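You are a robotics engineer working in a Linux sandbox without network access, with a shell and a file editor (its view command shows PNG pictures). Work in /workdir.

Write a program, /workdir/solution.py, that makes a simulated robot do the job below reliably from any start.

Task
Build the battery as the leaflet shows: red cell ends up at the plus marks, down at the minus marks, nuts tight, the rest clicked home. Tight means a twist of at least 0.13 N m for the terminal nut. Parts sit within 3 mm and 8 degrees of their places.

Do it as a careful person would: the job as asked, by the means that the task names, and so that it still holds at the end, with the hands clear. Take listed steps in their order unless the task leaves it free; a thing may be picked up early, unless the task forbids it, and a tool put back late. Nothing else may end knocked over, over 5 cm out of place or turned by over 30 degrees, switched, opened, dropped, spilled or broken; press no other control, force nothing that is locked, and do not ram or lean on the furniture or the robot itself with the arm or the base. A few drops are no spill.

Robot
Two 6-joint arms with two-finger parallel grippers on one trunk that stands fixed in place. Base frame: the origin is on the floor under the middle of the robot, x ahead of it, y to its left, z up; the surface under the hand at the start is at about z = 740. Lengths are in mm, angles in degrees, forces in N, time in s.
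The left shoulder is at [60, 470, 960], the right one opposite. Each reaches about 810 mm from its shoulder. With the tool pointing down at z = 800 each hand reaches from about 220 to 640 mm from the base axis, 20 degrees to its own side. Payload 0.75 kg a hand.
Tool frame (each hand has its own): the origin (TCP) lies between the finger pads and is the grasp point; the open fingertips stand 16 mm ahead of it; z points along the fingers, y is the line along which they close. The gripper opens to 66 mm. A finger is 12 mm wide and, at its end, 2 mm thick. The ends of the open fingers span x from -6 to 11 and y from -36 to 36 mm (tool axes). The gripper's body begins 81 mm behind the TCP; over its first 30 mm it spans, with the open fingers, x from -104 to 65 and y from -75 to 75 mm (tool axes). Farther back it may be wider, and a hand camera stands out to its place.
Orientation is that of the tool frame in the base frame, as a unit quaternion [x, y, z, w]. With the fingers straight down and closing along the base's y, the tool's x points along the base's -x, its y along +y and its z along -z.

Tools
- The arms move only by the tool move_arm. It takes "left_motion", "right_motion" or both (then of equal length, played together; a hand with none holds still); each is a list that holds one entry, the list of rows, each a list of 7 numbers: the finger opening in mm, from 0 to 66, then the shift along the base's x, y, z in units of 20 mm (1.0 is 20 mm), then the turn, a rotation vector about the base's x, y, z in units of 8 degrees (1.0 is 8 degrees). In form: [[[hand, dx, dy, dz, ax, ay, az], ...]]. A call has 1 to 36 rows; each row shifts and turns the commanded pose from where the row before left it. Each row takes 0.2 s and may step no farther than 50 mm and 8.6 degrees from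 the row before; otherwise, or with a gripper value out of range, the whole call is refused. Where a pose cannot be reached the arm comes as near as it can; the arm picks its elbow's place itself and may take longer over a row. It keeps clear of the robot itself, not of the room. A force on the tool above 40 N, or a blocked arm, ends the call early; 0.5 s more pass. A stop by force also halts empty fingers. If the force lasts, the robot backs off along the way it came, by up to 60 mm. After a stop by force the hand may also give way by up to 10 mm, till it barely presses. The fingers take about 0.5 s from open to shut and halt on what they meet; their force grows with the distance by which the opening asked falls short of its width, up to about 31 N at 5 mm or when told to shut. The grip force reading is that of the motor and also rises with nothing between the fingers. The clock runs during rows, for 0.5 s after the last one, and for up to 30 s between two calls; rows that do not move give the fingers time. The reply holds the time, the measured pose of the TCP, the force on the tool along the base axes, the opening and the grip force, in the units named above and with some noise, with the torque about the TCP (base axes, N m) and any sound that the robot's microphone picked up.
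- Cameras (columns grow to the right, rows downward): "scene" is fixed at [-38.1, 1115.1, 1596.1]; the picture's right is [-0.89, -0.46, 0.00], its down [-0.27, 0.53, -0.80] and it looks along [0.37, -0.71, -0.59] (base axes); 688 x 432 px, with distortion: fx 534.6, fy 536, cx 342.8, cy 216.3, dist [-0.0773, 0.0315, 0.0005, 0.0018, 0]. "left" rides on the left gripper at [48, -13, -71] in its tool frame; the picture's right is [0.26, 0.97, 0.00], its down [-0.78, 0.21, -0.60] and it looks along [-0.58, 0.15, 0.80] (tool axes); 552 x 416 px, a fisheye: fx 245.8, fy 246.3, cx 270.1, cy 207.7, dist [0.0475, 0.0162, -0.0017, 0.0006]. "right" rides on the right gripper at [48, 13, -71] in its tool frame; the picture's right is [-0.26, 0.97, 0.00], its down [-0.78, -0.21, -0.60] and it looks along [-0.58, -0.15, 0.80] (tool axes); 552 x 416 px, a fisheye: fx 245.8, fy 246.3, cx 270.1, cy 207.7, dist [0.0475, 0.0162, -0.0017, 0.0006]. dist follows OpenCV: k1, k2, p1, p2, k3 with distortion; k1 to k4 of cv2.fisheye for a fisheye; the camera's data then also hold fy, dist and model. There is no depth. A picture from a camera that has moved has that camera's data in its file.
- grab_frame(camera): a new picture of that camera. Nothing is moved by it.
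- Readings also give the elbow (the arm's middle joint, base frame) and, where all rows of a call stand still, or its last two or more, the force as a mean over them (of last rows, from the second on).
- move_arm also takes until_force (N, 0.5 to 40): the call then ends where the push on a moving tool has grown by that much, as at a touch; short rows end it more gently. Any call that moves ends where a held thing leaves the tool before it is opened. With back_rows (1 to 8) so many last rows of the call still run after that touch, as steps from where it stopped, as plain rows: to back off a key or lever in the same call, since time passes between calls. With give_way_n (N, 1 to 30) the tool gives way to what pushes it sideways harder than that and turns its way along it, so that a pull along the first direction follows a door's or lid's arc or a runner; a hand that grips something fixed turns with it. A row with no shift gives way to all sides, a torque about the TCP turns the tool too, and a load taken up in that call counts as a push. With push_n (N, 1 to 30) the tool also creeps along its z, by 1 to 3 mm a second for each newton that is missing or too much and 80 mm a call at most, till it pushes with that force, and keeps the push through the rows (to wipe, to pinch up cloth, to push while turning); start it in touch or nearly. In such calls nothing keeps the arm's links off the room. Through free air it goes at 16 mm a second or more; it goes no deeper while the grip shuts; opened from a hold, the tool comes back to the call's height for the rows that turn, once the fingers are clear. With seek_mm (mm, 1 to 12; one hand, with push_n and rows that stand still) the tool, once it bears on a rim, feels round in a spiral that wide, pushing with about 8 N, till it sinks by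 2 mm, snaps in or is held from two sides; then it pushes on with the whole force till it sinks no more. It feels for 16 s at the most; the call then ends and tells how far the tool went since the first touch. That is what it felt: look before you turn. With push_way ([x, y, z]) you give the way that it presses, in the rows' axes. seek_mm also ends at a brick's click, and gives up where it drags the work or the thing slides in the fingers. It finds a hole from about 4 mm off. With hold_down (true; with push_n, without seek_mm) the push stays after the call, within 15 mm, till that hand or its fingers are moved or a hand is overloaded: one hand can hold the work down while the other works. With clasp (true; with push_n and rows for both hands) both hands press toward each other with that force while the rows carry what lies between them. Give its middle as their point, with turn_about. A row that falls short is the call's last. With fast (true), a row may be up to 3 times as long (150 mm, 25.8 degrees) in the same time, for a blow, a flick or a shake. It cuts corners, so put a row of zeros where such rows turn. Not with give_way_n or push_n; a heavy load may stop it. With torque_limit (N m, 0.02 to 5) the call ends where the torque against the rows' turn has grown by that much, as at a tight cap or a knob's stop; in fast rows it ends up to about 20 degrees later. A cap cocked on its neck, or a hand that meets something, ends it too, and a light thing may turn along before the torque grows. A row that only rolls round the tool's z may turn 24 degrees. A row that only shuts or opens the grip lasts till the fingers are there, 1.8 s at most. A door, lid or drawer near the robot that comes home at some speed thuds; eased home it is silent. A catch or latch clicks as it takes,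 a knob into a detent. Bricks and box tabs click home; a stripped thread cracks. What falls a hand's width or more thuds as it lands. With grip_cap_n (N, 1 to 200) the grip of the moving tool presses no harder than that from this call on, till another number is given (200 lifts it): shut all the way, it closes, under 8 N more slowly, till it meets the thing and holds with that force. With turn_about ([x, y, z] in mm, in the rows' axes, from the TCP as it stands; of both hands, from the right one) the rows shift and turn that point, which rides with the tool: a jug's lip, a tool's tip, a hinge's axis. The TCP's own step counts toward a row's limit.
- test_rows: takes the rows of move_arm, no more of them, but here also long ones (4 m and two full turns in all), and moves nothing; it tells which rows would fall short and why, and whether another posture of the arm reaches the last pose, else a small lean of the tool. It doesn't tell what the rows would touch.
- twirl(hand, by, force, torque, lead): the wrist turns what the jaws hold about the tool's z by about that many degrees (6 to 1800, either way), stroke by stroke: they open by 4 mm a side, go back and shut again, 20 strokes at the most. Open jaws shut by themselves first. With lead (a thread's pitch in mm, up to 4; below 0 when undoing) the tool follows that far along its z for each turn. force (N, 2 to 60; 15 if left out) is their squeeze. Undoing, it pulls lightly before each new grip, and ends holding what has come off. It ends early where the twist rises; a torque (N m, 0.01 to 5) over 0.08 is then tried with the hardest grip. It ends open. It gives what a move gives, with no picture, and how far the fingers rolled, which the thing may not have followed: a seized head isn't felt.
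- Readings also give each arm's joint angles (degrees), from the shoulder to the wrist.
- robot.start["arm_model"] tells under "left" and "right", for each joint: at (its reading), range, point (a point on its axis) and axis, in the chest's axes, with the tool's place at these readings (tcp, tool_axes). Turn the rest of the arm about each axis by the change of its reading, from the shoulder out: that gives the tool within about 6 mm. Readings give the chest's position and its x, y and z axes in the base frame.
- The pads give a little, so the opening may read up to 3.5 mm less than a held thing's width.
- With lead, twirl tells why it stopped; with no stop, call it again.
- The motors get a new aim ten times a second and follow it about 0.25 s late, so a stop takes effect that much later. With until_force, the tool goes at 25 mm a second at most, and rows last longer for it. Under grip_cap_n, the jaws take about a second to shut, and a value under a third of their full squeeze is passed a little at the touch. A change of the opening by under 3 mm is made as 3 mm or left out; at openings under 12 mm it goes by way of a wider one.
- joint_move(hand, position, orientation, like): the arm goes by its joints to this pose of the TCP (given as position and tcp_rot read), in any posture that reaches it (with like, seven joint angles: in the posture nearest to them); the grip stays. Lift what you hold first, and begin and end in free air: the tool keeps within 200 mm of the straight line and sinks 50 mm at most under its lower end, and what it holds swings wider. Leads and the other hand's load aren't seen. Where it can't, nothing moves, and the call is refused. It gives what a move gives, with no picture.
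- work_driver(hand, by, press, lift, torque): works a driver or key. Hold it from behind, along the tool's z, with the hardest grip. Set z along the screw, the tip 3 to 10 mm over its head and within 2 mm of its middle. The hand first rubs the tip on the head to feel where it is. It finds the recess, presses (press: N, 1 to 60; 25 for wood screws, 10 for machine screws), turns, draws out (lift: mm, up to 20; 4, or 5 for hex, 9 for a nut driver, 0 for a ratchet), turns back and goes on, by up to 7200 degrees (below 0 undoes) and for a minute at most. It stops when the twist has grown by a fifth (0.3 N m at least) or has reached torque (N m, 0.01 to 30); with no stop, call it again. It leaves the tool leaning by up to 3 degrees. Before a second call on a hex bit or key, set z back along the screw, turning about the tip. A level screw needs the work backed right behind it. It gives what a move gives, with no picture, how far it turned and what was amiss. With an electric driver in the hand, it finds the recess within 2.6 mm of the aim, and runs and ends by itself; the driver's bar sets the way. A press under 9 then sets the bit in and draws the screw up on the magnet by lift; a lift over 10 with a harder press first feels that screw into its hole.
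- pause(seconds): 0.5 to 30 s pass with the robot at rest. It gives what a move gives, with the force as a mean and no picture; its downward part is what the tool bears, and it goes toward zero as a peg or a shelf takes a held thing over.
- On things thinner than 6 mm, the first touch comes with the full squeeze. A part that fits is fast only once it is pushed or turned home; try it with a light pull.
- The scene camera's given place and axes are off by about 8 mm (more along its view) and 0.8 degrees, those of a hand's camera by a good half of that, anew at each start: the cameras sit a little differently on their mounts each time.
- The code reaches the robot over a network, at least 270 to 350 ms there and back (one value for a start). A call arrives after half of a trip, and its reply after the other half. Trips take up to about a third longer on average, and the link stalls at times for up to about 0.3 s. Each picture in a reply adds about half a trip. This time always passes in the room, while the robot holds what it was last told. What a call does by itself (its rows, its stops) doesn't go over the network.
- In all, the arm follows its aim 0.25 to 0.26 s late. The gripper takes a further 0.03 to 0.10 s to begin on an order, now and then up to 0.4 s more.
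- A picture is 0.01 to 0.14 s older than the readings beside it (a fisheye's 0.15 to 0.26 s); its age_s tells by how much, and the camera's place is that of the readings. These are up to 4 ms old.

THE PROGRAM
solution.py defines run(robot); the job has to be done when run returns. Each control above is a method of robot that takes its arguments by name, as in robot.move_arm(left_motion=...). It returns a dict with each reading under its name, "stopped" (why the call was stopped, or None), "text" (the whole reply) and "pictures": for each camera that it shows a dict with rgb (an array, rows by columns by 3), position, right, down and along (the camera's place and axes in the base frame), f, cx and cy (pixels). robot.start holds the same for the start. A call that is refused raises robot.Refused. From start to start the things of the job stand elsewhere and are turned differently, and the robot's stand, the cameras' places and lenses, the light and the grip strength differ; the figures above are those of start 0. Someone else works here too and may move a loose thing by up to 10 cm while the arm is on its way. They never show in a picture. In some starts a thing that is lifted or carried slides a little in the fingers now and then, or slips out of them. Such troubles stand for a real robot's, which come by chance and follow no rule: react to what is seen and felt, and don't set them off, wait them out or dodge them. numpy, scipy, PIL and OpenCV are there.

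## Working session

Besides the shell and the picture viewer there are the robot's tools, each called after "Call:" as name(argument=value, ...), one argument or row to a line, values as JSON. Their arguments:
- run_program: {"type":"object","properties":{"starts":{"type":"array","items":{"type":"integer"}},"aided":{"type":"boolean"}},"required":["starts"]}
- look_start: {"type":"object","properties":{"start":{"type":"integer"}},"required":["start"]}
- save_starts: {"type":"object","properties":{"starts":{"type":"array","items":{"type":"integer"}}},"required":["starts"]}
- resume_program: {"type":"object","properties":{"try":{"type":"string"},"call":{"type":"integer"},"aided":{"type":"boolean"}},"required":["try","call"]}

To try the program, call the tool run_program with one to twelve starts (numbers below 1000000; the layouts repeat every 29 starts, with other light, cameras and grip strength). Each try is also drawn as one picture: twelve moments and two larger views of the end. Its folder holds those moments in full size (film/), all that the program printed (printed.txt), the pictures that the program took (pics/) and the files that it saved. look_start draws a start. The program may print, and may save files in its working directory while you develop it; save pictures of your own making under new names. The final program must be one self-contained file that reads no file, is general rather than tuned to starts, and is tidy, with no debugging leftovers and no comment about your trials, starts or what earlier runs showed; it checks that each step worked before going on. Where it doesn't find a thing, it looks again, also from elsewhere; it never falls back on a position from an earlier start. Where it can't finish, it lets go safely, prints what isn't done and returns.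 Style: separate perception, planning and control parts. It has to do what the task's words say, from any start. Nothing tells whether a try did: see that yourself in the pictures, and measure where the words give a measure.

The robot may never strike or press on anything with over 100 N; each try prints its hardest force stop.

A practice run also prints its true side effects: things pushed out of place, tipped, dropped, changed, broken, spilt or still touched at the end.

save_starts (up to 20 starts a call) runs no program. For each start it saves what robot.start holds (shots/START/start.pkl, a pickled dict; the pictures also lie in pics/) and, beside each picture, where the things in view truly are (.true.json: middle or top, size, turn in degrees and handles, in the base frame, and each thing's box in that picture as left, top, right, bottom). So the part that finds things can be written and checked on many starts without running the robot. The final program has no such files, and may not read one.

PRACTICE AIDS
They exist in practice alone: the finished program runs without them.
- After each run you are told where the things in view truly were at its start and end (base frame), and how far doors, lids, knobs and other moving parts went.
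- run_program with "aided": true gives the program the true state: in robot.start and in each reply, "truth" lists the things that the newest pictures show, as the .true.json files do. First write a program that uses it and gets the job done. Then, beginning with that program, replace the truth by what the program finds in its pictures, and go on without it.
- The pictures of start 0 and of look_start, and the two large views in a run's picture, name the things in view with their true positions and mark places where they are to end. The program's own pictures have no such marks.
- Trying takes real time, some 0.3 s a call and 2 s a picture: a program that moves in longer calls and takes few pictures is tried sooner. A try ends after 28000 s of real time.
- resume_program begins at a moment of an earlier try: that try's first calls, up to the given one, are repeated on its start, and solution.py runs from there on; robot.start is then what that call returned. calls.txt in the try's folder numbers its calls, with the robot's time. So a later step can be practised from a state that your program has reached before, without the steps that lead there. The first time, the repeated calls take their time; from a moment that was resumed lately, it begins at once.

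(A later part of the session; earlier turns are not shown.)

Call:
run_program(
  starts=[0,1,2,3,4,5,6,7,8,9,10,11],
  aided=true,
)

```text
start 0: the program ran to its end; ended at 3213 s after 1580 calls; force stops 0; side effects: none; picture: runs/036_start0/film.png
truly, at the start (base frame, mm): battery housing middle [363.0, 224.0, 786.0], turned 1.0 degrees; battery cell middle [334.0, 442.0, 775.0], turned -61.0 degrees; battery cell middle [444.0, 400.0, 779.0], turned -90.0 degrees; battery cell middle [444.0, 350.0, 779.0], turned -90.0 degrees; battery cell middle [340.0, 360.0, 775.0], turned 100.0 degrees; battery cell middle [505.0, 535.0, 775.0], turned 25.0 degrees; battery cell middle [496.0, 400.0, 779.0], turned -90.0 degrees; battery cell middle [496.0, 350.0, 779.0], turned -90.0 degrees; battery cell middle [557.0, 213.0, 775.0], turned -99.0 degrees; cell spacer middle [638.0, 341.0, 759.0], turned 91.0 degrees; copper contact disc middle [399.0, 109.0, 746.0], turned -145.0 degrees; copper contact disc middle [622.0, -243.0, 746.0], turned -76.0 degrees; terminal nut middle [353.0, -29.0, 747.0], turned -117.0 degrees; terminal nut middle [376.0, -106.0, 747.0], turned 106.0 degrees; battery cover middle [583.0, 112.0, 755.0], turned 22.0 degrees; balance board middle [571.0, -166.0, 762.0], turned -106.0 degrees
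truly, at the end (base frame, mm): battery housing middle [279.0, 34.0, 786.0], turned 79.0 degrees; battery cell middle [277.0, -42.0, 779.0], turned 41.0 degrees; battery cell middle [293.0, 36.0, 779.0], turned -144.0 degrees; battery cell middle [268.0, 41.0, 779.0], turned -137.0 degrees; cell spacer middle [273.0, -1.0, 810.0], turned 79.0 degrees; battery cover middle [273.0, -1.0, 827.0], turned -101.0 degrees; balance board middle [571.0, -166.0, 762.0], turned -106.0 degrees; blade fuse middle [387.0, 207.0, 744.0], turned 40.0 degrees; socket cap middle [390.0, -293.0, 748.0], turned 70.0 degrees; cell holder middle [469.0, 375.0, 749.0], turned -90.0 degrees; spacer rest middle [608.0, 339.0, 746.0], turned -92.0 degrees

start 1: the program ran to its end; ended at 2465 s after 1142 calls; force stops 0; side effects: none; picture: runs/036_start1/film.png
truly, at the start (base frame, mm): battery housing middle [603.0, 107.0, 786.0], turned 166.0 degrees; battery cell middle [384.0, 372.0, 775.0], turned 158.0 degrees; battery cell middle [402.0, 317.0, 775.0], turned 171.0 degrees; battery cell middle [431.0, 192.0, 775.0], turned 84.0 degrees; battery cell middle [512.0, 208.0, 775.0], turned -25.0 degrees; battery cell middle [713.0, 290.0, 775.0], turned -20.0 degrees; battery cell middle [554.0, 369.0, 779.0], turned -90.0 degrees; battery cell middle [554.0, 319.0, 779.0], turned -90.0 degrees; battery cell middle [613.0, 203.0, 775.0], turned 36.0 degrees; cell spacer middle [401.0, 39.0, 746.0], turned 133.0 degrees; copper contact disc middle [711.0, -344.0, 746.0], turned -127.0 degrees; copper contact disc middle [512.0, -15.0, 746.0], turned 142.0 degrees; terminal nut middle [414.0, -90.0, 747.0], turned 159.0 degrees; terminal nut middle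 [434.0, -138.0, 747.0], turned -30.0 degrees; battery cover middle [655.0, -87.0, 755.0], turned 54.0 degrees; balance board middle [550.0, -257.0, 762.0], turned -90.0 degrees
truly, at the end (base frame, mm): battery housing middle [298.0, -27.0, 786.0], turned -69.0 degrees; battery cell middle [303.0, -2.0, 779.0], turned 72.0 degrees; battery cell middle [284.0, 48.0, 779.0], turned -109.0 degrees; battery cell middle [312.0, -26.0, 779.0], turned -142.0 degrees; battery cell middle [293.0, 24.0, 779.0], turned 66.0 degrees; battery cell middle [259.0, 38.0, 779.0], turned 8.0 degrees; cell spacer middle [286.0, 6.0, 810.0], turned 110.0 degrees; battery cover middle [286.0, 6.0, 827.0], turned 110.0 degrees; balance board middle [323.0, -80.0, 793.0], turned -68.0 degrees; blade fuse middle [312.0, -61.0, 789.0], turned -71.0 degrees; socket cap middle [438.0, -95.0, 748.0], turned 63.0 degrees; cell holder middle [526.0, 344.0, 749.0], turned -90.0 degrees; fittings holder middle [522.0, -189.0, 750.0], turned -90.0 degrees; spacer rest middle [640.0, 305.0, 746.0], turned -90.0 degrees

start 2: the program ran to its end; ended at 1631 s after 813 calls; force stops 0; side effects: cp nut0 is still touched; picture: runs/036_start2/film.png
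truly, at the start (base frame, mm): battery housing middle [583.0, -94.0, 786.0], turned -170.0 degrees; battery cell middle [356.0, 335.0, 775.0], turned 32.0 degrees; battery cell middle [415.0, 245.0, 779.0], turned -85.0 degrees; battery cell middle [419.0, 195.0, 779.0], turned -85.0 degrees; battery cell middle [423.0, 145.0, 779.0], turned -85.0 degrees; battery cell middle [684.0, 342.0, 775.0], turned 36.0 degrees; battery cell middle [500.0, 286.0, 775.0], turned 20.0 degrees; battery cell middle [460.0, 88.0, 775.0], turned -177.0 degrees; battery cell middle [475.0, 149.0, 779.0], turned -85.0 degrees; cell spacer middle [395.0, -59.0, 746.0], turned 85.0 degrees; copper contact disc middle [305.0, -208.0, 746.0], turned -178.0 degrees; copper contact disc middle [310.0, -351.0, 746.0], turned -169.0 degrees; terminal nut middle [435.0, -236.0, 761.0], turned -95.0 degrees; terminal nut middle [396.0, -271.0, 750.0], turned 91.0 degrees; battery cover middle [660.0, -387.0, 755.0], turned 66.0 degrees; balance board middle [482.0, -378.0, 762.0], turned -95.0 degrees
truly, at the end (base frame, mm): battery housing middle [280.0, -37.0, 786.0], turned -80.0 degrees; battery cell middle [255.0, 35.0, 779.0], turned -8.0 degrees; battery cell middle [281.0, 39.0, 779.0], turned 175.0 degrees; battery cell middle [294.0, -39.0, 779.0], turned -25.0 degrees; battery cell middle [269.0, -43.0, 779.0], turned 52.0 degrees; cell spacer middle [275.0, -2.0, 810.0], turned 100.0 degrees; copper contact disc middle [270.0, 24.0, 819.0], turned -174.0 degrees; terminal nut middle [323.0, 399.0, 965.0], turned 47.0 degrees; terminal nut middle [270.0, 24.0, 832.0], turned -166.0 degrees; battery cover middle [660.0, -387.0, 755.0], turned 66.0 degrees; balance board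 middle [482.0, -378.0, 762.0], turned -95.0 degrees; blade fuse middle [611.0, -211.0, 744.0], turned -11.0 degrees; socket cap middle [555.0, -396.0, 748.0], turned -157.0 degrees; fittings holder middle [461.0, -308.0, 750.0], turned -95.0 degrees; cell holder middle [442.0, 223.0, 749.0], turned -86.0 degrees; spacer rest middle [590.0, 205.0, 746.0], turned -90.0 degrees

start 3: the program ran to its end; ended at 2755 s after 1316 calls; force stops 0; side effects: none; picture: runs/036_start3/film.png
truly, at the start (base frame, mm): battery housing middle [499.0, -34.0, 786.0], turned -169.0 degrees; battery cell middle [469.0, 332.0, 775.0], turned -33.0 degrees; battery cell middle [444.0, 200.0, 779.0], turned -90.0 degrees; battery cell middle [298.0, 147.0, 775.0], turned -68.0 degrees; battery cell middle [298.0, 69.0, 775.0], turned 0.0 degrees; battery cell middle [414.0, 312.0, 775.0], turned 169.0 degrees; battery cell middle [496.0, 150.0, 779.0], turned -90.0 degrees; battery cell middle [496.0, 100.0, 779.0], turned -90.0 degrees; cell spacer middle [704.0, 239.0, 746.0], turned -158.0 degrees; copper contact disc middle [343.0, -232.0, 746.0], turned 13.0 degrees; copper contact disc middle [568.0, -187.0, 746.0], turned 141.0 degrees; terminal nut middle [427.0, -155.0, 747.0], turned -179.0 degrees; terminal nut middle [364.0, -303.0, 747.0], turned -20.0 degrees; battery cover middle [702.0, -494.0, 755.0], turned 45.0 degrees; balance board middle [508.0, -382.0, 762.0], turned -95.0 degrees; blade fuse middle [456.0, -444.0, 744.0], turned -170.0 degrees
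truly, at the end (base frame, mm): battery housing middle [318.0, -12.0, 786.0], turned -42.0 degrees; battery cell middle [313.0, -24.0, 779.0], turned 96.0 degrees; battery cell middle [273.0, 11.0, 779.0], turned 140.0 degrees; battery cell middle [254.0, 28.0, 779.0], turned 33.0 degrees; battery cell middle [330.0, -6.0, 779.0], turned -27.0 degrees; battery cell middle [294.0, -7.0, 779.0], turned -87.0 degrees; cell spacer middle [291.0, 11.0, 810.0], turned 138.0 degrees; battery cover middle [291.0, 10.0, 827.0], turned 138.0 degrees; balance board middle [361.0, -50.0, 787.0], turned -42.0 degrees; blade fuse middle [346.0, -36.0, 789.0], turned -42.0 degrees; socket cap middle [679.0, -105.0, 748.0], turned 84.0 degrees; fittings holder middle [487.0, -312.0, 750.0], turned -95.0 degrees; cell holder middle [469.0, 176.0, 749.0], turned -91.0 degrees; spacer rest middle [590.0, 155.0, 746.0], turned -90.0 degrees

start 4: the program ran to its end; ended at 2227 s after 1032 calls; force stops 0; side effects: none; picture: runs/036_start4/film.png
truly, at the start (base frame, mm): battery housing middle [587.0, 79.0, 786.0], turned -70.0 degrees; battery cell middle [579.0, 469.0, 775.0], turned -1.0 degrees; battery cell middle [296.0, 277.0, 775.0], turned -120.0 degrees; battery cell middle [344.0, 346.0, 775.0], turned -65.0 degrees; battery cell middle [282.0, 215.0, 775.0], turned -83.0 degrees; battery cell middle [578.0, 400.0, 775.0], turned -169.0 degrees; battery cell middle [496.0, 350.0, 779.0], turned -90.0 degrees; battery cell middle [496.0, 300.0, 779.0], turned -90.0 degrees; battery cell middle [498.0, 64.0, 775.0], turned 117.0 degrees; cell spacer middle [370.0, 160.0, 746.0], turned -179.0 degrees; copper contact disc middle [610.0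, -333.0, 746.0], turned -80.0 degrees; copper contact disc middle [305.0, -309.0, 746.0], turned -92.0 degrees; terminal nut middle [414.0, -39.0, 747.0], turned 157.0 degrees; terminal nut middle [467.0, -73.0, 761.0], turned 111.0 degrees; battery cover middle [328.0, 26.0, 755.0], turned -124.0 degrees; balance board middle [534.0, -220.0, 762.0], turned -93.0 degrees
truly, at the end (base frame, mm): battery housing middle [299.0, -21.0, 786.0], turned -61.0 degrees; battery cell middle [274.0, 50.0, 779.0], turned -122.0 degrees; battery cell middle [286.0, 29.0, 779.0], turned -132.0 degrees; battery cell middle [290.0, -31.0, 779.0], turned 179.0 degrees; battery cell middle [312.0, -18.0, 779.0], turned 73.0 degrees; battery cell middle [252.0, 38.0, 779.0], turned 114.0 degrees; cell spacer middle [282.0, 10.0, 810.0], turned 119.0 degrees; battery cover middle [282.0, 10.0, 827.0], turned -61.0 degrees; balance board middle [327.0, -72.0, 787.0], turned -61.0 degrees; blade fuse middle [318.0, -53.0, 789.0], turned -60.0 degrees; socket cap middle [338.0, -90.0, 792.0], turned 119.0 degrees; cell holder middle [469.0, 325.0, 749.0], turned -90.0 degrees; spacer rest middle [590.0, 305.0, 746.0], turned -90.0 degrees; fittings holder middle [510.0, -151.0, 750.0], turned -94.0 degrees

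start 5: the program ran to its end; ended at 2169 s after 1129 calls; force stops 0; side effects: none; picture: runs/036_start5/film.png
truly, at the start (base frame, mm): battery housing middle [345.0, 4.0, 786.0], turned -9.0 degrees; battery cell middle [225.0, 195.0, 775.0], turned -66.0 degrees; battery cell middle [458.0, 308.0, 779.0], turned -93.0 degrees; battery cell middle [443.0, 120.0, 775.0], turned -17.0 degrees; battery cell middle [453.0, 208.0, 779.0], turned -93.0 degrees; battery cell middle [513.0, 355.0, 779.0], turned -93.0 degrees; battery cell middle [510.0, 305.0, 779.0], turned -93.0 degrees; battery cell middle [508.0, 255.0, 779.0], turned -93.0 degrees; battery cell middle [530.0, 146.0, 775.0], turned 20.0 degrees; cell spacer middle [664.0, 344.0, 755.0], turned -38.0 degrees; copper contact disc middle [565.0, 45.0, 746.0], turned -83.0 degrees; copper contact disc middle [447.0, -298.0, 746.0], turned -174.0 degrees; terminal nut middle [420.0, -91.0, 747.0], turned 93.0 degrees; terminal nut middle [406.0, -127.0, 747.0], turned -174.0 degrees; battery cover middle [654.0, -307.0, 755.0], turned -102.0 degrees; balance board middle [570.0, -331.0, 762.0], turned -91.0 degrees
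truly, at the end (base frame, mm): battery housing middle [308.0, -22.0, 786.0], turned -65.0 degrees; battery cell middle [321.0, -21.0, 779.0], turned -125.0 degrees; battery cell middle [287.0, -8.0, 779.0], turned -67.0 degrees; battery cell middle [264.0, 41.0, 779.0], turned -23.0 degrees; battery cell middle [287.0, 52.0, 779.0], turned -174.0 degrees; battery cell middle [275.0, 18.0, 779.0], turned 178.0 degrees; battery cell middle [310.0, 2.0, 779.0], turned 160.0 degrees; battery cell middle [298.0, 28.0, 779.0], turned -152.0 degrees; battery cell middle [297.0, -31.0, 779.0], turned -110.0 degrees; cell spacer middle [293.0, 10.0, 810.0], turned -65.0 degrees; copper contact disc middle [280.0, 35.0, 819.0], turned -60.0 degrees; copper contact disc middle [304.0, -14.0, 819.0], turned -148.0 degrees; battery cover middle [293.0, 11.0, 827.0], turned -65.0 degrees; balance board middle [332.0, -74.0, 787.0], turned 116.0 degrees; blade fuse middle [324.0, -55.0, 789.0], turned -66.0 degrees; socket cap middle [341.0, -93.0, 792.0], turned -65.0 degrees

start 6: the program ran to its end; ended at 650 s after 264 calls; force stops 0; side effects: none; picture: runs/036_start6/film.png
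truly, at the start (base frame, mm): battery housing middle [580.0, 41.0, 786.0], turned 28.0 degrees; battery cell middle [377.0, 341.0, 775.0], turned -14.0 degrees; battery cell middle [294.0, 258.0, 775.0], turned -83.0 degrees; battery cell middle [382.0, 131.0, 775.0], turned 11.0 degrees; battery cell middle [444.0, 200.0, 779.0], turned -90.0 degrees; battery cell middle [507.0, 443.0, 775.0], turned -136.0 degrees; battery cell middle [496.0, 300.0, 779.0], turned -90.0 degrees; battery cell middle [496.0, 250.0, 779.0], turned -90.0 degrees; battery cell middle [496.0, 200.0, 779.0], turned -90.0 degrees; cell spacer middle [598.0, 235.0, 757.0], turned -170.0 degrees; copper contact disc middle [520.0, -167.0, 754.0], turned -164.0 degrees; copper contact disc middle [604.0, -137.0, 746.0], turned -166.0 degrees; terminal nut middle [382.0, -78.0, 747.0], turned 82.0 degrees; terminal nut middle [343.0, -237.0, 747.0], turned -135.0 degrees; battery cover middle [732.0, -303.0, 755.0], turned 149.0 degrees; balance board middle [487.0, -342.0, 762.0], turned -108.0 degrees
truly, at the end (base frame, mm): battery housing middle [553.0, 109.0, 768.0], turned 26.0 degrees; battery cell middle [377.0, 341.0, 775.0], turned -14.0 degrees; battery cell middle [294.0, 258.0, 775.0], turned -83.0 degrees; battery cell middle [382.0, 131.0, 775.0], turned 11.0 degrees; battery cell middle [444.0, 200.0, 779.0], turned -90.0 degrees; battery cell middle [507.0, 443.0, 775.0], turned -136.0 degrees; battery cell middle [496.0, 300.0, 779.0], turned -90.0 degrees; battery cell middle [496.0, 250.0, 779.0], turned -90.0 degrees; battery cell middle [496.0, 200.0, 779.0], turned -90.0 degrees; cell spacer middle [598.0, 235.0, 757.0], turned -170.0 degrees; copper contact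 disc middle [520.0, -167.0, 754.0], turned -164.0 degrees; copper contact disc middle [604.0, -137.0, 746.0], turned -166.0 degrees; terminal nut middle [382.0, -78.0, 747.0], turned 82.0 degrees; terminal nut middle [343.0, -237.0, 747.0], turned -135.0 degrees; battery cover middle [732.0, -303.0, 755.0], turned 149.0 degrees; balance board middle [487.0, -342.0, 762.0], turned -108.0 degrees

start 7: the program ran to its end; ended at 1802 s after 1027 calls; force stops 2, the hardest at 54 N; side effects: cp disc0 is still touched; cp nut1 is still touched; picture: runs/036_start7/film.png
truly, at the start (base frame, mm): battery housing middle [560.0, 75.0, 786.0], turned -153.0 degrees; battery cell middle [330.0, 466.0, 775.0], turned 169.0 degrees; battery cell middle [259.0, 298.0, 775.0], turned -21.0 degrees; battery cell middle [444.0, 350.0, 779.0], turned -90.0 degrees; battery cell middle [446.0, 180.0, 775.0], turned -148.0 degrees; battery cell middle [496.0, 450.0, 779.0], turned -90.0 degrees; battery cell middle [496.0, 400.0, 779.0], turned -90.0 degrees; battery cell middle [496.0, 350.0, 779.0], turned -90.0 degrees; battery cell middle [547.0, 207.0, 775.0], turned -152.0 degrees; cell spacer middle [585.0, 280.0, 759.0], turned -14.0 degrees; copper contact disc middle [567.0, -340.0, 746.0], turned -176.0 degrees; copper contact disc middle [332.0, 116.0, 746.0], turned 176.0 degrees; terminal nut middle [345.0, -81.0, 747.0], turned -58.0 degrees; terminal nut middle [381.0, -209.0, 747.0], turned 174.0 degrees; battery cover middle [593.0, -77.0, 755.0], turned 87.0 degrees; balance board middle [488.0, -218.0, 762.0], turned -90.0 degrees
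truly, at the end (base frame, mm): battery housing middle [462.0, -407.0, 786.0], turned -140.0 degrees; battery cell middle [486.0, -403.0, 779.0], turned -29.0 degrees; battery cell middle [469.0, -384.0, 779.0], turned -93.0 degrees; battery cell middle [450.0, -401.0, 779.0], turned 105.0 degrees; battery cell middle [528.0, -369.0, 779.0], turned 53.0 degrees; battery cell middle [491.0, -365.0, 779.0], turned 97.0 degrees; battery cell middle [508.0, -384.0, 779.0], turned 174.0 degrees; battery cell middle [467.0, -420.0, 779.0], turned 178.0 degrees; battery cell middle [511.0, -349.0, 779.0], turned 111.0 degrees; cell spacer middle [488.0, -385.0, 810.0], turned -139.0 degrees; copper contact disc middle [323.0, -397.0, 969.0], turned -90.0 degrees; copper contact disc middle [508.0, -366.0, 819.0], turned -151.0 degrees; terminal nut middle [509.0, -367.0, 832.0], turned -176.0 degrees; terminal nut middle [327.0, -397.0, 986.0], turned 134.0 degrees; battery cover middle [593.0, -77.0, 755.0], turned 87.0 degrees; balance board middle [489.0, -218.0, 762.0], turned -90.0 degrees

start 8: the program ran to its end; ended at 2032 s after 967 calls; force stops 0; side effects: cp fuse is still touched; picture: runs/036_start8/film.png
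truly, at the start (base frame, mm): battery housing middle [475.0, 4.0, 786.0], turned -171.0 degrees; battery cell middle [408.0, 466.0, 775.0], turned -145.0 degrees; battery cell middle [273.0, 305.0, 775.0], turned 61.0 degrees; battery cell middle [243.0, 225.0, 775.0], turned -82.0 degrees; battery cell middle [433.0, 186.0, 779.0], turned -88.0 degrees; battery cell middle [400.0, 401.0, 775.0], turned -87.0 degrees; battery cell middle [491.0, 375.0, 775.0], turned -128.0 degrees; battery cell middle [483.0, 237.0, 779.0], turned -88.0 degrees; battery cell middle [485.0, 187.0, 779.0], turned -88.0 degrees; cell spacer middle [582.0, 121.0, 746.0], turned -79.0 degrees; copper contact disc middle [332.0, 7.0, 746.0], turned -140.0 degrees; copper contact disc middle [228.0, -149.0, 746.0], turned -59.0 degrees; terminal nut middle [441.0, -156.0, 761.0], turned -116.0 degrees; terminal nut middle [398.0, -216.0, 747.0], turned 99.0 degrees; battery cover middle [594.0, -162.0, 755.0], turned 115.0 degrees; balance board middle [500.0, -307.0, 762.0], turned -90.0 degrees
truly, at the end (base frame, mm): battery housing middle [329.0, -17.0, 786.0], turned -42.0 degrees; battery cell middle [324.0, -30.0, 779.0], turned -108.0 degrees; battery cell middle [266.0, 23.0, 779.0], turned 93.0 degrees; battery cell middle [282.0, 42.0, 779.0], turned -123.0 degrees; battery cell middle [284.0, 7.0, 779.0], turned 136.0 degrees; battery cell middle [341.0, -11.0, 779.0], turned 91.0 degrees; battery cell middle [302.0, 25.0, 779.0], turned 131.0 degrees; battery cell middle [306.0, -13.0, 779.0], turned 110.0 degrees; battery cell middle [323.0, 6.0, 779.0], turned -145.0 degrees; cell spacer middle [303.0, 7.0, 810.0], turned -42.0 degrees; copper contact disc middle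 [323.0, -12.0, 819.0], turned -162.0 degrees; battery cover middle [303.0, 7.0, 827.0], turned 138.0 degrees; balance board middle [500.0, -307.0, 762.0], turned -89.0 degrees; blade fuse middle [323.0, -403.0, 961.0], turned 46.0 degrees; socket cap middle [558.0, -360.0, 748.0], turned -73.0 degrees; cell holder middle [455.0, 262.0, 749.0], turned -89.0 degrees

start 9: the program ran to its end; ended at 661 s after 271 calls; force stops 0; side effects: none; picture: runs/036_start9/film.png
truly, at the start (base frame, mm): battery housing middle [612.0, 57.0, 786.0], turned 66.0 degrees; battery cell middle [356.0, 300.0, 775.0], turned -104.0 degrees; battery cell middle [283.0, 140.0, 775.0], turned 79.0 degrees; battery cell middle [378.0, 211.0, 775.0], turned 37.0 degrees; battery cell middle [365.0, 158.0, 775.0], turned 127.0 degrees; battery cell middle [461.0, 416.0, 775.0], turned 152.0 degrees; battery cell middle [496.0, 300.0, 779.0], turned -90.0 degrees; battery cell middle [496.0, 250.0, 779.0], turned -90.0 degrees; battery cell middle [437.0, 147.0, 775.0], turned -74.0 degrees; cell spacer middle [602.0, 353.0, 758.0], turned -107.0 degrees; copper contact disc middle [367.0, 28.0, 746.0], turned 176.0 degrees; copper contact disc middle [456.0, -4.0, 746.0], turned 35.0 degrees; terminal nut middle [394.0, -57.0, 747.0], turned 12.0 degrees; terminal nut middle [361.0, -112.0, 747.0], turned -28.0 degrees; battery cover middle [648.0, -270.0, 755.0], turned -61.0 degrees; balance board middle [496.0, -338.0, 762.0], turned -96.0 degrees
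truly, at the end (base frame, mm): battery housing middle [548.0, 88.0, 768.0], turned 64.0 degrees; battery cell middle [356.0, 300.0, 775.0], turned -104.0 degrees; battery cell middle [283.0, 140.0, 775.0], turned 79.0 degrees; battery cell middle [378.0, 211.0, 775.0], turned 37.0 degrees; battery cell middle [365.0, 158.0, 775.0], turned 127.0 degrees; battery cell middle [461.0, 416.0, 775.0], turned 152.0 degrees; battery cell middle [496.0, 300.0, 779.0], turned -90.0 degrees; battery cell middle [496.0, 250.0, 779.0], turned -90.0 degrees; battery cell middle [398.0, 168.0, 751.0], turned -119.0 degrees; cell spacer middle [602.0, 353.0, 758.0], turned -107.0 degrees; copper contact disc middle [367.0, 28.0, 746.0], turned 176.0 degrees; copper contact disc middle [456.0, -4.0, 746.0], turned 35.0 degrees; terminal nut middle [394.0, -57.0, 747.0], turned 12.0 degrees; terminal nut middle [361.0, -112.0, 747.0], turned -28.0 degrees; battery cover middle [648.0, -270.0, 755.0], turned -61.0 degrees; balance board middle [496.0, -338.0, 762.0], turned -96.0 degrees

start 10: the program ran to its end; ended at 2447 s after 1166 calls; force stops 0; side effects: none; picture: runs/036_start10/film.png
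truly, at the start (base frame, mm): battery housing middle [485.0, 160.0, 786.0], turned -100.0 degrees; battery cell middle [268.0, 332.0, 775.0], turned 47.0 degrees; battery cell middle [331.0, 284.0, 775.0], turned -9.0 degrees; battery cell middle [444.0, 350.0, 779.0], turned -90.0 degrees; battery cell middle [359.0, 197.0, 775.0], turned -2.0 degrees; battery cell middle [573.0, 455.0, 775.0], turned -167.0 degrees; battery cell middle [496.0, 400.0, 779.0], turned -90.0 degrees; battery cell middle [532.0, 314.0, 775.0], turned 165.0 degrees; battery cell middle [622.0, 178.0, 775.0], turned 101.0 degrees; cell spacer middle [619.0, 24.0, 746.0], turned 83.0 degrees; copper contact disc middle [343.0, -79.0, 746.0], turned -33.0 degrees; copper contact disc middle [337.0, -205.0, 746.0], turned 5.0 degrees; terminal nut middle [419.0, -135.0, 747.0], turned -62.0 degrees; terminal nut middle [369.0, -146.0, 747.0], turned 130.0 degrees; battery cover middle [322.0, 82.0, 755.0], turned 55.0 degrees; balance board middle [517.0, -214.0, 762.0], turned -87.0 degrees
truly, at the end (base frame, mm): battery housing middle [316.0, -5.0, 786.0], turned -41.0 degrees; battery cell middle [286.0, 36.0, 779.0], turned 150.0 degrees; battery cell middle [311.0, -18.0, 779.0], turned 22.0 degrees; battery cell middle [308.0, 18.0, 779.0], turned 107.0 degrees; battery cell middle [268.0, 53.0, 779.0], turned -178.0 degrees; battery cell middle [251.0, 34.0, 779.0], turned 151.0 degrees; battery cell middle [327.0, 2.0, 779.0], turned 113.0 degrees; cell spacer middle [289.0, 17.0, 810.0], turned 139.0 degrees; battery cover middle [289.0, 17.0, 827.0], turned 139.0 degrees; balance board middle [360.0, -43.0, 787.0], turned -41.0 degrees; blade fuse middle [344.0, -29.0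, 789.0], turned -41.0 degrees; socket cap middle [376.0, -57.0, 792.0], turned 139.0 degrees; cell holder middle [469.0, 375.0, 749.0], turned -90.0 degrees; spacer rest middle [590.0, 355.0, 746.0], turned -90.0 degrees; fittings holder middle [485.0, -149.0, 750.0], turned -88.0 degrees

start 11: the program ran to its end; ended at 164 s after 78 calls; force stops 0; side effects: cp case is still touched; picture: runs/036_start11/film.png
truly, at the start (base frame, mm): battery housing middle [562.0, 14.0, 786.0], turned 88.0 degrees; battery cell middle [326.0, 294.0, 775.0], turned -28.0 degrees; battery cell middle [294.0, 170.0, 775.0], turned 78.0 degrees; battery cell middle [444.0, 250.0, 779.0], turned -90.0 degrees; battery cell middle [325.0, 83.0, 775.0], turned 17.0 degrees; battery cell middle [496.0, 350.0, 779.0], turned -90.0 degrees; battery cell middle [496.0, 300.0, 779.0], turned -90.0 degrees; battery cell middle [496.0, 250.0, 779.0], turned -90.0 degrees; battery cell middle [531.0, 181.0, 775.0], turned -88.0 degrees; cell spacer middle [449.0, 474.0, 746.0], turned -142.0 degrees; copper contact disc middle [350.0, -14.0, 746.0], turned 30.0 degrees; copper contact disc middle [623.0, -359.0, 746.0], turned 62.0 degrees; terminal nut middle [352.0, -191.0, 747.0], turned -163.0 degrees; terminal nut middle [401.0, -218.0, 747.0], turned -3.0 degrees; battery cover middle [592.0, -179.0, 755.0], turned -104.0 degrees; balance board middle [500.0, -307.0, 762.0], turned -90.0 degrees
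truly, at the end (base frame, mm): battery housing middle [393.0, -392.0, 921.0], turned 1.0 degrees; battery cell middle [326.0, 294.0, 775.0], turned -28.0 degrees; battery cell middle [294.0, 170.0, 775.0], turned 78.0 degrees; battery cell middle [444.0, 250.0, 779.0], turned -90.0 degrees; battery cell middle [325.0, 83.0, 775.0], turned 17.0 degrees; battery cell middle [496.0, 350.0, 779.0], turned -90.0 degrees; battery cell middle [496.0, 300.0, 779.0], turned -90.0 degrees; battery cell middle [496.0, 250.0, 779.0], turned -90.0 degrees; battery cell middle [531.0, 181.0, 775.0], turned -88.0 degrees; cell spacer middle [449.0, 474.0, 746.0], turned -142.0 degrees; copper contact disc middle [350.0, -14.0, 746.0], turned 30.0 degrees; copper contact disc middle [623.0, -359.0, 746.0], turned 62.0 degrees; terminal nut middle [352.0, -191.0, 747.0], turned -163.0 degrees; terminal nut middle [401.0, -218.0, 747.0], turned -3.0 degrees; battery cover middle [592.0, -179.0, 755.0], turned -104.0 degrees; blade fuse middle [444.0, -36.0, 744.0], turned 112.0 degrees
```

```bash
cd /workdir; for s in 0 1 2 3 4 5 6 7 8 9 10 11; do echo "--- $s"; grep -h "^!!\|^\*\*\|RESULT\|^calls" runs/036_start$s/log.txt | cut -c1-170; done
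```

```text
--- 0
** #66 moved battery housing [361. 225. 895.] 1.0 1
** #69 moved battery housing [276.  29. 807.] 80.0 1
** #512 moved cell spacer [630. 341. 864.] 91.0 1
** #551 moved copper contact disc [398. 110. 858.] -147.0 1
** #578 moved copper contact disc [ 552. -293.  746.] -60.0 0
!! #579 Trouble the disc is no longer where it was | complete:215 fit:227 bring:196 fetch:186 pick:165 take:177
** #623 moved copper contact disc [ 552. -292.  854.] -60.0 1
!! #638 Trouble the disc has swung in the fingers | complete:215 fit:230 insert:115 aim:78 measure:72
** #668 moved terminal nut [354. -30. 860.] -118.0 1
** #782 moved terminal nut [ 377. -105.  860.] 106.0 0
** #914 moved battery cover [580. 118. 871.] 23.0 1
!! #1038 Trouble the fuse cannot be brought to its seat | complete:215 fit:227 bring:209
!! #1128 Trouble the fuse cannot be brought to its seat | complete:215 fit:227 bring:209
!! #1218 Trouble the fuse cannot be brought to its seat | complete:215 fit:227 bring:209
!! #1309 Trouble the fuse cannot be brought to its seat | complete:215 fit:227 bring:209
!! #1400 Trouble the fuse cannot be brought to its seat | complete:215 fit:227 bring:209
!! #1492 Trouble the fuse cannot be brought to its seat | complete:215 fit:227 bring:209
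!! #1579 Trouble the fuse cannot be brought to its seat | complete:215 fit:227 bring:209
!! giving up a step failed again and again
RESULT 14 clicks 1 cpu 118
calls 1580 t 3212.5 real 2943
--- 1
!! #67 Trouble the housing had to be pulled nearer | place_housing:127 move_housing:137
!! #105 Trouble the housing had to be pulled nearer | place_housing:127 move_housing:137
** #143 moved battery housing [564. 132. 891.] 162.0 1
** #146 moved battery housing [301. -32. 809.] -70.0 2
** #535 moved cell spacer [402.  39. 862.] 133.0 0
** #574 moved copper contact disc [513. -16. 859.] 142.0 0
** #603 moved copper contact disc [ 711. -342.  852.] -134.0 2
** #627 moved terminal nut [414. -90. 861.] 150.0 2
** #737 moved terminal nut [ 435. -138.  863.] -30.0 0
!! #846 Trouble something is in the way at the cover | complete:215 fit:227 bring:196 fetch:186 pick:165 take:183
** #858 moved battery cover [653. -87. 852.] 55.0 4
** #861 moved battery cover [289.  63. 873.] 111.0 0
!! #896 Trouble the fuse has swung in the fingers | complete:215 fit:230 insert:115 aim:78 measure:72
!! #902 Trouble the fuse has swung in the fingers | complete:215 fit:230 insert:115 aim:78 measure:72
!! #961 Trouble the board is not in its seat | complete:219
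!! #991 Trouble no board was found | complete:215 fit:227 bring:196 fetch:190
!! #1021 Trouble no board was found | complete:215 fit:227 bring:196 fetch:190
!! #1051 Trouble no board was found | complete:215 fit:227 bring:196 fetch:190
!! #1081 Trouble no board was found | complete:215 fit:227 bring:196 fetch:190
!! #1111 Trouble no board was found | complete:215 fit:227 bring:196 fetch:190
!! #1141 Trouble no board was found | complete:215 fit:227 bring:196 fetch:190
!! giving up a step failed again and again
RESULT 15 clicks 2 cpu 68
calls 1142 t 2464.9 real 2505
--- 2
** #68 moved battery housing [580. -93. 889.] -169.0 1
** #71 moved battery housing [281. -37. 812.] -79.0 1
** #137 moved battery cell [340.  36. 894.] -180.0 0
** #254 moved battery cell [368.  -1. 971.] 7.0 92
** #373 moved battery cell [365.  -1. 977.] 1.0 90
** #483 moved cell spacer [395. -59. 861.] 85.0 0
** #514 moved copper contact disc [ 303. -208.  860.] -177.0 1
** #546 moved copper contact disc [ 310. -352.  859.] -169.0 1
** #571 moved terminal nut [ 396. -273.  866.] 95.0 89
** #573 moved terminal nut [366.   0. 966.] -1.0 61
** #729 moved terminal nut [365.   3. 978.] -180.0 90
!! #764 Trouble the nut has swung in the fingers | complete:215 fit:230 insert:118 measure:72
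** #767 moved terminal nut [384.   2. 773.] -65.0 144
!! #770 Trouble something lies under the nut | complete:215 fit:227 bring:208 set_aside:180 put_down:228
** #771 moved terminal nut [382.  -1. 859.] -65.0 147
!! #777 Trouble something lies under the nut | complete:215 fit:227 bring:208 set_aside:180 put_down:228
!! #783 Trouble something lies under the nut | complete:215 fit:227 bring:208 set_aside:180 put_down:228
!! #789 Trouble something lies under the nut | complete:215 fit:227 bring:208 set_aside:180 put_down:228
!! #795 Trouble something lies under the nut | complete:215 fit:227 bring:208 set_aside:180 put_down:228
!! #801 Trouble something lies under the nut | complete:215 fit:227 bring:208 set_aside:180 put_down:228
!! giving up a step failed again and again
** #803 moved terminal nut [325. 141. 768.] -85.0 150
** #807 moved terminal nut [324. 139. 865.] -85.0 151
** #813 moved terminal nut [323. 399. 965.] 47.0 165
RESULT 12 clicks 0 cpu 46
calls 813 t 1630.5 real 1712
--- 3
** #71 moved battery cell [476. 477. 799.] 60.0 1
** #85 moved battery housing [498. -36. 895.] -169.0 1
** #88 moved battery housing [324.  -6. 814.] -39.0 1
** #481 moved cell spacer [684. 292. 746.] -160.0 0
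!! #482 Trouble the spacer is no longer where it was | complete:215 fit:227 bring:196 fetch:186 pick:165 take:177
** #528 moved cell spacer [688. 290. 864.] -160.0 1
** #530 moved cell spacer [355.  75. 863.] 140.0 0
** #564 moved copper contact disc [ 342. -233.  860.] 13.0 0
** #599 moved copper contact disc [ 566. -189.  856.] 143.0 1
** #638 moved terminal nut [ 366. -303.  863.] -14.0 1
** #818 moved terminal nut [ 431. -153.  866.] -179.0 1
** #936 moved battery cover [ 706. -496.  873.] 46.0 1
** #938 moved battery cover [233. -53. 870.] 139.0 0
!! #963 Trouble something is in the way at the fuse | complete:215 fit:227 bring:196 fetch:186 pick:165 take:183
** #1012 moved balance board [ 510. -381.  880.] -95.0 1
!! #1063 Trouble no cap was found | complete:215 fit:227 bring:196 fetch:190
!! #1107 Trouble no cap was found | complete:215 fit:227 bring:196 fetch:190
!! #1146 Trouble no cap was found | complete:215 fit:227 bring:196 fetch:190
!! #1188 Trouble no cap was found | complete:215 fit:227 bring:196 fetch:190
!! #1232 Trouble no cap was found | complete:215 fit:227 bring:196 fetch:190
!! #1272 Trouble no cap was found | complete:215 fit:227 bring:196 fetch:190
!! #1315 Trouble no cap was found | complete:215 fit:227 bring:196 fetch:190
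!! giving up a step failed again and again
RESULT 16 clicks 3 cpu 71
calls 1316 t 2754.9 real 2772
--- 4
** #72 moved battery cover [327.  27. 867.] -124.0 0
** #75 moved battery cover [382. 507. 775.] 1.0 1
** #89 moved battery housing [584.  80. 877.] -71.0 10
** #92 moved battery housing [305. -21. 812.] -59.0 1
** #492 moved cell spacer [370. 162. 859.] -180.0 0
** #494 moved cell spacer [341.  72. 862.] 121.0 1
** #527 moved copper contact disc [ 301. -311.  860.] -90.0 1
** #546 moved copper contact disc [ 564. -396.  746.] -78.0 0
!! #547 Trouble the disc is no longer where it was | complete:215 fit:227 bring:196 fetch:186 pick:165 take:177
** #588 moved copper contact disc [ 564. -396.  856.] -77.0 0
** #612 moved terminal nut [413. -40. 862.] 157.0 1
** #859 moved battery cover [375. 505. 867.] 0.0 1
** #861 moved battery cover [344.  74. 876.] -59.0 1
RESULT 17 clicks 4 cpu 60
calls 1032 t 2227.1 real 2308
--- 5
** #64 moved battery housing [344.   8. 894.] -9.0 1
** #67 moved battery housing [308. -22. 811.] -61.0 1
** #469 moved cell spacer [659. 344. 864.] -37.0 20
** #512 moved copper contact disc [561.  50. 852.] -84.0 1
** #612 moved copper contact disc [ 448. -298.  857.] -174.0 0
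** #645 moved terminal nut [418. -90. 862.] 88.0 1
** #784 moved terminal nut [ 404. -129.  856.] -179.0 1
** #894 moved battery cover [ 652. -307.  873.] -102.0 1
** #896 moved battery cover [353.  72. 875.] -66.0 5
** #963 moved balance board [ 570. -331.  877.] -91.0 1
!! #1051 Trouble the board does not go into its seat | complete:215 fit:230 insert:122
RESULT 17 clicks 4 cpu 63
calls 1129 t 2168.5 real 2314
--- 6
!! #67 Trouble the housing had to be pulled nearer | place_housing:127 move_housing:137
!! #100 Trouble the housing was not found | survey:72 find_housing:91
!! #133 Trouble the housing was not found | survey:72 find_housing:91
!! #165 Trouble the housing was not found | survey:72 find_housing:91
!! #197 Trouble the housing was not found | survey:72 find_housing:91
!! #231 Trouble the housing was not found | survey:72 find_housing:91
!! #263 Trouble the housing was not found | survey:72 find_housing:91
!! giving up a step failed again and again
RESULT 0 clicks 0 cpu 32
calls 264 t 649.9 real 520
--- 7
** #68 moved battery housing [560.  75. 897.] -153.0 1
** #71 moved battery housing [278. -25. 811.] -79.0 1
** #438 moved cell spacer [584. 280. 866.] -14.0 12
** #467 moved copper contact disc [332. 118. 858.] 176.0 0
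** #499 moved copper contact disc [ 565. -340.  853.] -179.0 1
** #658 moved terminal nut [ 379. -210.  858.] -179.0 1
!! #732 Trouble the housing is no longer where it was | complete:215 fit:230 insert:115 aim:78 measure:67
!! #766 Trouble the housing is no longer where it was | complete:215 fit:230 insert:115 aim:78 measure:67
!! #793 Trouble the housing is no longer where it was | complete:215 fit:230 insert:115 aim:78 measure:67
!! #863 Trouble the nut does not go into its seat | complete:215 fit:230 insert:122
!! #921 Trouble the housing is no longer where it was | complete:215 fit:230 insert:115 aim:78 measure:67
!! #1003 Trouble the nut does not go into its seat | complete:215 fit:230 insert:122
!! #1018 Trouble the housing is no longer where it was | complete:215 fit:230 insert:115 aim:78 measure:67
!! giving up a step failed again and again
** #1021 moved battery housing [ 481. -410.  790.] -101.0 10
** #1021 moved battery cell [ 496. -392.  781.] 8.0 10
** #1021 moved battery cell [ 471. -387.  785.] -55.0 11
** #1021 moved battery cell [ 466. -412.  786.] 144.0 170
** #1021 moved battery cell [ 506. -338.  781.] 92.0 10
** #1021 moved battery cell [ 476. -359.  786.] 136.0 169
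** #1021 moved battery cell [ 500. -363.  781.] -146.0 170
** #1021 moved battery cell [ 491. -417.  781.] -143.0 170
** #1021 moved battery cell [ 481. -334.  785.] 149.0 11
** #1021 moved cell spacer [ 492. -377.  814.] -101.0 11
** #1021 moved copper contact disc [ 489. -403.  823.] -79.0 10
** #1021 moved copper contact disc [ 497. -350.  823.] -111.0 10
** #1021 moved terminal nut [ 500. -351.  835.] -137.0 10
** #1021 moved terminal nut [ 491. -404.  840.] 140.0 10
** #1024 moved battery cell [ 487. -392.  781.] 8.0 14
** #1024 moved battery cell [ 463. -387.  788.] -56.0 14
** #1024 moved battery cell [ 457. -412.  788.] 143.0 166
** #1024 moved battery cell [ 497. -339.  781.] 92.0 14
** #1024 moved battery cell [ 467. -359.  788.] 135.0 166
** #1024 moved battery cell [ 492. -363.  781.] -146.0 166
** #1024 moved battery cell [ 482. -417.  781.] -143.0 166
** #1024 moved battery cell [ 473. -334.  787.] 149.0 14
** #1027 moved copper contact disc [ 323. -397.  969.] -90.0 13
** #1027 moved terminal nut [ 327. -397.  986.] 134.0 12
RESULT 12 clicks 0 cpu 66
calls 1027 t 1801.6 real 2165
--- 8
** #67 moved copper contact disc [331.  10. 858.] -140.0 0
** #70 moved copper contact disc [363. 166. 768.] -19.0 1
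** #82 moved battery housing [472.   3. 889.] -171.0 1
** #85 moved battery housing [368. -38. 950.] 28.0 33
** #86 moved battery housing [331. -21. 810.] -41.0 1
** #447 moved cell spacer [583. 122. 859.] -79.0 0
** #449 moved cell spacer [376.  60. 746.] -43.0 0
!! #449 Trouble the spacer slipped out of the left hand | complete:215 fit:228 approach:48 travel:53 move:33 check_load:29
** #490 moved cell spacer [376.  60. 857.] -43.0 1
** #522 moved copper contact disc [362. 169. 854.] -20.0 1
** #557 moved copper contact disc [ 228. -149.  860.] -59.0 1
** #606 moved terminal nut [ 399. -218.  855.] 97.0 1
** #834 moved battery cover [548. -73. 755.] 115.0 0
!! #835 Trouble the cover is no longer where it was | complete:215 fit:227 bring:196 fetch:186 pick:165 take:177
** #880 moved battery cover [550. -73. 872.] 115.0 1
** #882 moved battery cover [364.  65. 876.] 137.0 1
!! #919 Trouble something lies under the fuse | complete:215 fit:227 bring:208 set_aside:180 put_down:228
!! #925 Trouble something lies under the fuse | complete:215 fit:227 bring:208 set_aside:180 put_down:228
!! #931 Trouble something lies under the fuse | complete:215 fit:227 bring:208 set_aside:180 put_down:228
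!! #937 Trouble something lies under the fuse | complete:215 fit:227 bring:208 set_aside:180 put_down:228
!! #943 Trouble something lies under the fuse | complete:215 fit:227 bring:208 set_aside:180 put_down:228
!! #949 Trouble something lies under the fuse | complete:215 fit:227 bring:208 set_aside:180 put_down:228
!! #955 Trouble something lies under the fuse | complete:215 fit:227 bring:208 set_aside:180 put_down:228
!! giving up a step failed again and again
RESULT 14 clicks 1 cpu 62
calls 967 t 2031.5 real 2128
--- 9
** #66 moved battery cell [398. 168. 751.] -119.0 90
!! #67 Trouble the housing had to be pulled nearer | place_housing:127 move_housing:137
!! #104 Trouble the housing was not found | survey:72 find_housing:91
!! #137 Trouble the housing was not found | survey:72 find_housing:91
!! #169 Trouble the housing was not found | survey:72 find_housing:91
!! #205 Trouble the housing was not found | survey:72 find_housing:91
!! #238 Trouble the housing was not found | survey:72 find_housing:91
!! #270 Trouble the housing was not found | survey:72 find_housing:91
!! giving up a step failed again and again
RESULT 0 clicks 0 cpu 36
calls 271 t 661.3 real 534
--- 10
** #70 moved copper contact disc [343. -80. 859.] -32.0 1
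** #73 moved copper contact disc [ 483. -402.  765.] -171.0 1
** #85 moved battery cover [377. 123. 755.] 56.0 0
!! #86 Trouble the cover is no longer where it was | place_housing:126 clear_away:145 pick:165 take:177
** #125 moved battery housing [484. 160. 896.] -100.0 1
** #128 moved battery housing [389.  54. 906.] 73.0 1
** #129 moved battery housing [316.  -6. 807.] -39.0 0
** #522 moved cell spacer [545.  58. 747.] 95.0 0
** #534 moved cell spacer [542.  60. 858.] 96.0 1
** #536 moved cell spacer [346.  79. 861.] 141.0 0
** #567 moved copper contact disc [ 337. -207.  858.] 3.0 1
** #608 moved copper contact disc [ 476. -402.  856.] -179.0 1
** #641 moved terminal nut [ 419. -134.  862.] -62.0 0
** #759 moved terminal nut [ 368. -146.  859.] 138.0 1
** #905 moved battery cover [375. 124. 867.] 56.0 1
!! #961 Trouble no fuse was found | complete:215 fit:227 bring:196 fetch:190
** #1107 moved balance board [ 517. -215.  878.] -86.0 1
RESULT 17 clicks 4 cpu 77
calls 1166 t 2446.6 real 2491
--- 11
** #65 moved battery housing [561.   8. 855.] 77.0 44
** #68 moved battery housing [ 382. -102.  944.] -46.0 42
!! #69 Trouble the right hand was stopped | place_housing:127 move_housing:140 put_down:223 travel:53 move:35
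!! #71 Trouble there is no room to put the housing down | place_housing:112 set_aside:179
!! #73 Trouble there is no room to put the housing down | place_housing:112 set_aside:179
!! #74 Trouble there is no room to put the housing down | place_housing:112 set_aside:179
!! #75 Trouble there is no room to put the housing down | place_housing:112 set_aside:179
!! #76 Trouble there is no room to put the housing down | place_housing:112 set_aside:179
!! #77 Trouble there is no room to put the housing down | place_housing:112 set_aside:179
!! giving up a step failed again and again
** #78 moved battery housing [ 393. -392.  921.] 1.0 54
RESULT 0 clicks 0 cpu 7
calls 78 t 163.5 real 173
```

```bash
cd /workdir && for s in 6 9 11 1; do echo "--- $s"; grep -v "housing right\|housing left" runs/036_start$s/log.txt | awk '/checkpoint .* ready/{p=1} p' | head -14 | cut -c1-330; done
```

```text
--- 6
== checkpoint 59 ready t=126 real 118
  #59 here 225.2 sites 4641 [(np.float64(10.2), array([290., -30.]), -70, []), (np.float64(10.3), array([300., -30.]), -70, []), (np.float64(10.4), array([290., -30.]), -80, [])]
  #59 stance inf None None
  #59 pull 2.6 left [-0.4 0.9 0.4 607.6 0.6 0.5 -0.6 77.0 -0.7 0.0 -0.7 796.9 0.0 0.0 0.0 1.0] [-14.6 78.7 0.0]
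  #65 pressed False [1.6 -4.9 6.1] [0.4 0.2 7.7]
  #66 pulled [-20.1 74.2 -8.5] [6.8 -3.2 -3.4]
Once more: the housing had to be pulled nearer.
!! #67 Trouble the housing had to be pulled nearer | place_housing:127 move_housing:137
  #96 no housing 0 0.1 46
  #96 no housing 30 0.2 79
  #96 no housing 110 0.2 74
  #98 no housing 0 0.2 63
  #98 no housing 30 0.3 102
  #98 no housing 110 0.3 102
--- 9
== checkpoint 59 ready t=129 real 121
  #59 here 267.9 sites 4639 [(np.float64(17.0), array([270., -50.]), -80, []), (np.float64(17.3), array([280., -30.]), -80, ['disc', 'fuse']), (np.float64(17.5), array([280., -40.]), -80, ['disc', 'fuse'])]
  #59 stance inf None None
  #59 pull 4.6 left [-0.7 0.3 0.7 610.1 0.2 1.0 -0.2 99.5 -0.7 0.0 -0.7 796.9 0.0 0.0 0.0 1.0] [-80.1 59.9 0.0]
  #65 pressed False [3.8 -1.7 5.2] [1.0 -0.9 6.3]
** #66 moved battery cell [398. 168. 751.] -119.0 90
  #66 pulled [-82.1 56.7 -6.5] [3.9 -2.9 -5.4]
Once more: the housing had to be pulled nearer.
!! #67 Trouble the housing had to be pulled nearer | place_housing:127 move_housing:137
  #96 no housing 0 0.1 47
  #96 no housing 30 0.2 58
  #96 no housing 110 0.2 54
  #98 no housing 0 0.2 46
  #98 no housing 30 0.3 76
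--- 11
== checkpoint 57 ready t=122 real 122
  #57 here 188.0 sites 4596 [(np.float64(14.7), array([280., -60.]), -80, []), (np.float64(14.7), array([280., -30.]), -70, []), (np.float64(14.8), array([290., -60.]), -70, [])]
  #57 stance 12.7 right [-0.0 -1.0 0.2 555.8 -1.0 0.1 0.2 -62.3 -0.2 -0.2 -1.0 777.2 0.0 0.0 0.0 1.0]
  #59 hover housing s25 sup 0.92 236 [560.8 5.9 786.0] err [-1.2 -8.1 0.0] tilt 0/0 yaw -0.8 
  #64 grip 56.7 55 [0.6 4.4 4.4 9.5 0.3 0.2]
** #65 moved battery housing [561.   8. 855.] 77.0 44
  #66 held housing s26 sup 1.00 28 [561.9 0.2 855.1] err [0.9 -7.8 1.1] tilt 44/44 yaw -1.1 [-32.3 -0.1 -43.3 0.1 43.6 -0.2]
** #68 moved battery housing [ 382. -102.  944.] -46.0 42
   #69 move_arm 151.9 ['right hand out of reach, approached as far as the arm can: row 3 (row 3: joint 5 at its end (1 is at the shoul']
Once more: the right hand was stopped.
!! #69 Trouble the right hand was stopped | place_housing:127 move_housing:140 put_down:223 travel:53 move:35
  #71 held housing s27 sup 0.93 26 [347.5 -117.9 934.1] err [-0.5 -6.9 5.1] tilt 32/32 yaw -0.7 [0.1 -0.0 0.3 -0.1 -0.3 0.0]
  #71 aside inf None
Once more: there is no room to put the housing down.
--- 1
== checkpoint 59 ready t=126 real 119
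  #59 here 288.5 sites 4632 [(np.float64(15.3), array([300., -20.]), -70, []), (np.float64(15.4), array([300., -20.]), -60, []), (np.float64(15.5), array([310., -20.]), -60, [])]
  #59 stance inf None None
  #59 pull 0.9 left [-0.8 0.5 0.2 570.5 0.5 0.9 -0.1 127.4 -0.3 0.0 -1.0 799.4 0.0 0.0 0.0 1.0] [-23.7 32.3 0.0]
  #65 pressed False [2.0 -2.1 2.9] [-0.6 0.8 8.8]
  #66 pulled [-25.3 30.7 -3.2] [4.4 -3.2 -1.8]
Once more: the housing had to be pulled nearer.
!! #67 Trouble the housing had to be pulled nearer | place_housing:127 move_housing:137
  #95 no housing 0 0.3 102
  #97 here 300.8 sites 4635 [(np.float64(9.5), array([300., -30.]), -70, []), (np.float64(9.6), array([300., -30.]), -60, []), (np.float64(9.7), array([310., -30.]), -60, [])]
  #97 stance inf None None
  #97 pull 0.9 left [-0.4 0.9 0.2 558.3 0.8 0.5 -0.4 111.3 -0.5 0.0 -0.9 798.7 0.0 0.0 0.0 1.0] [-33.3 22.1 0.0]
  #103 pressed False [4.0 -1.5 2.1] [3.9 -2.6 5.0]
  #104 pulled [-27.6 19.6 1.9] [8.3 -5.2 0.1]
```

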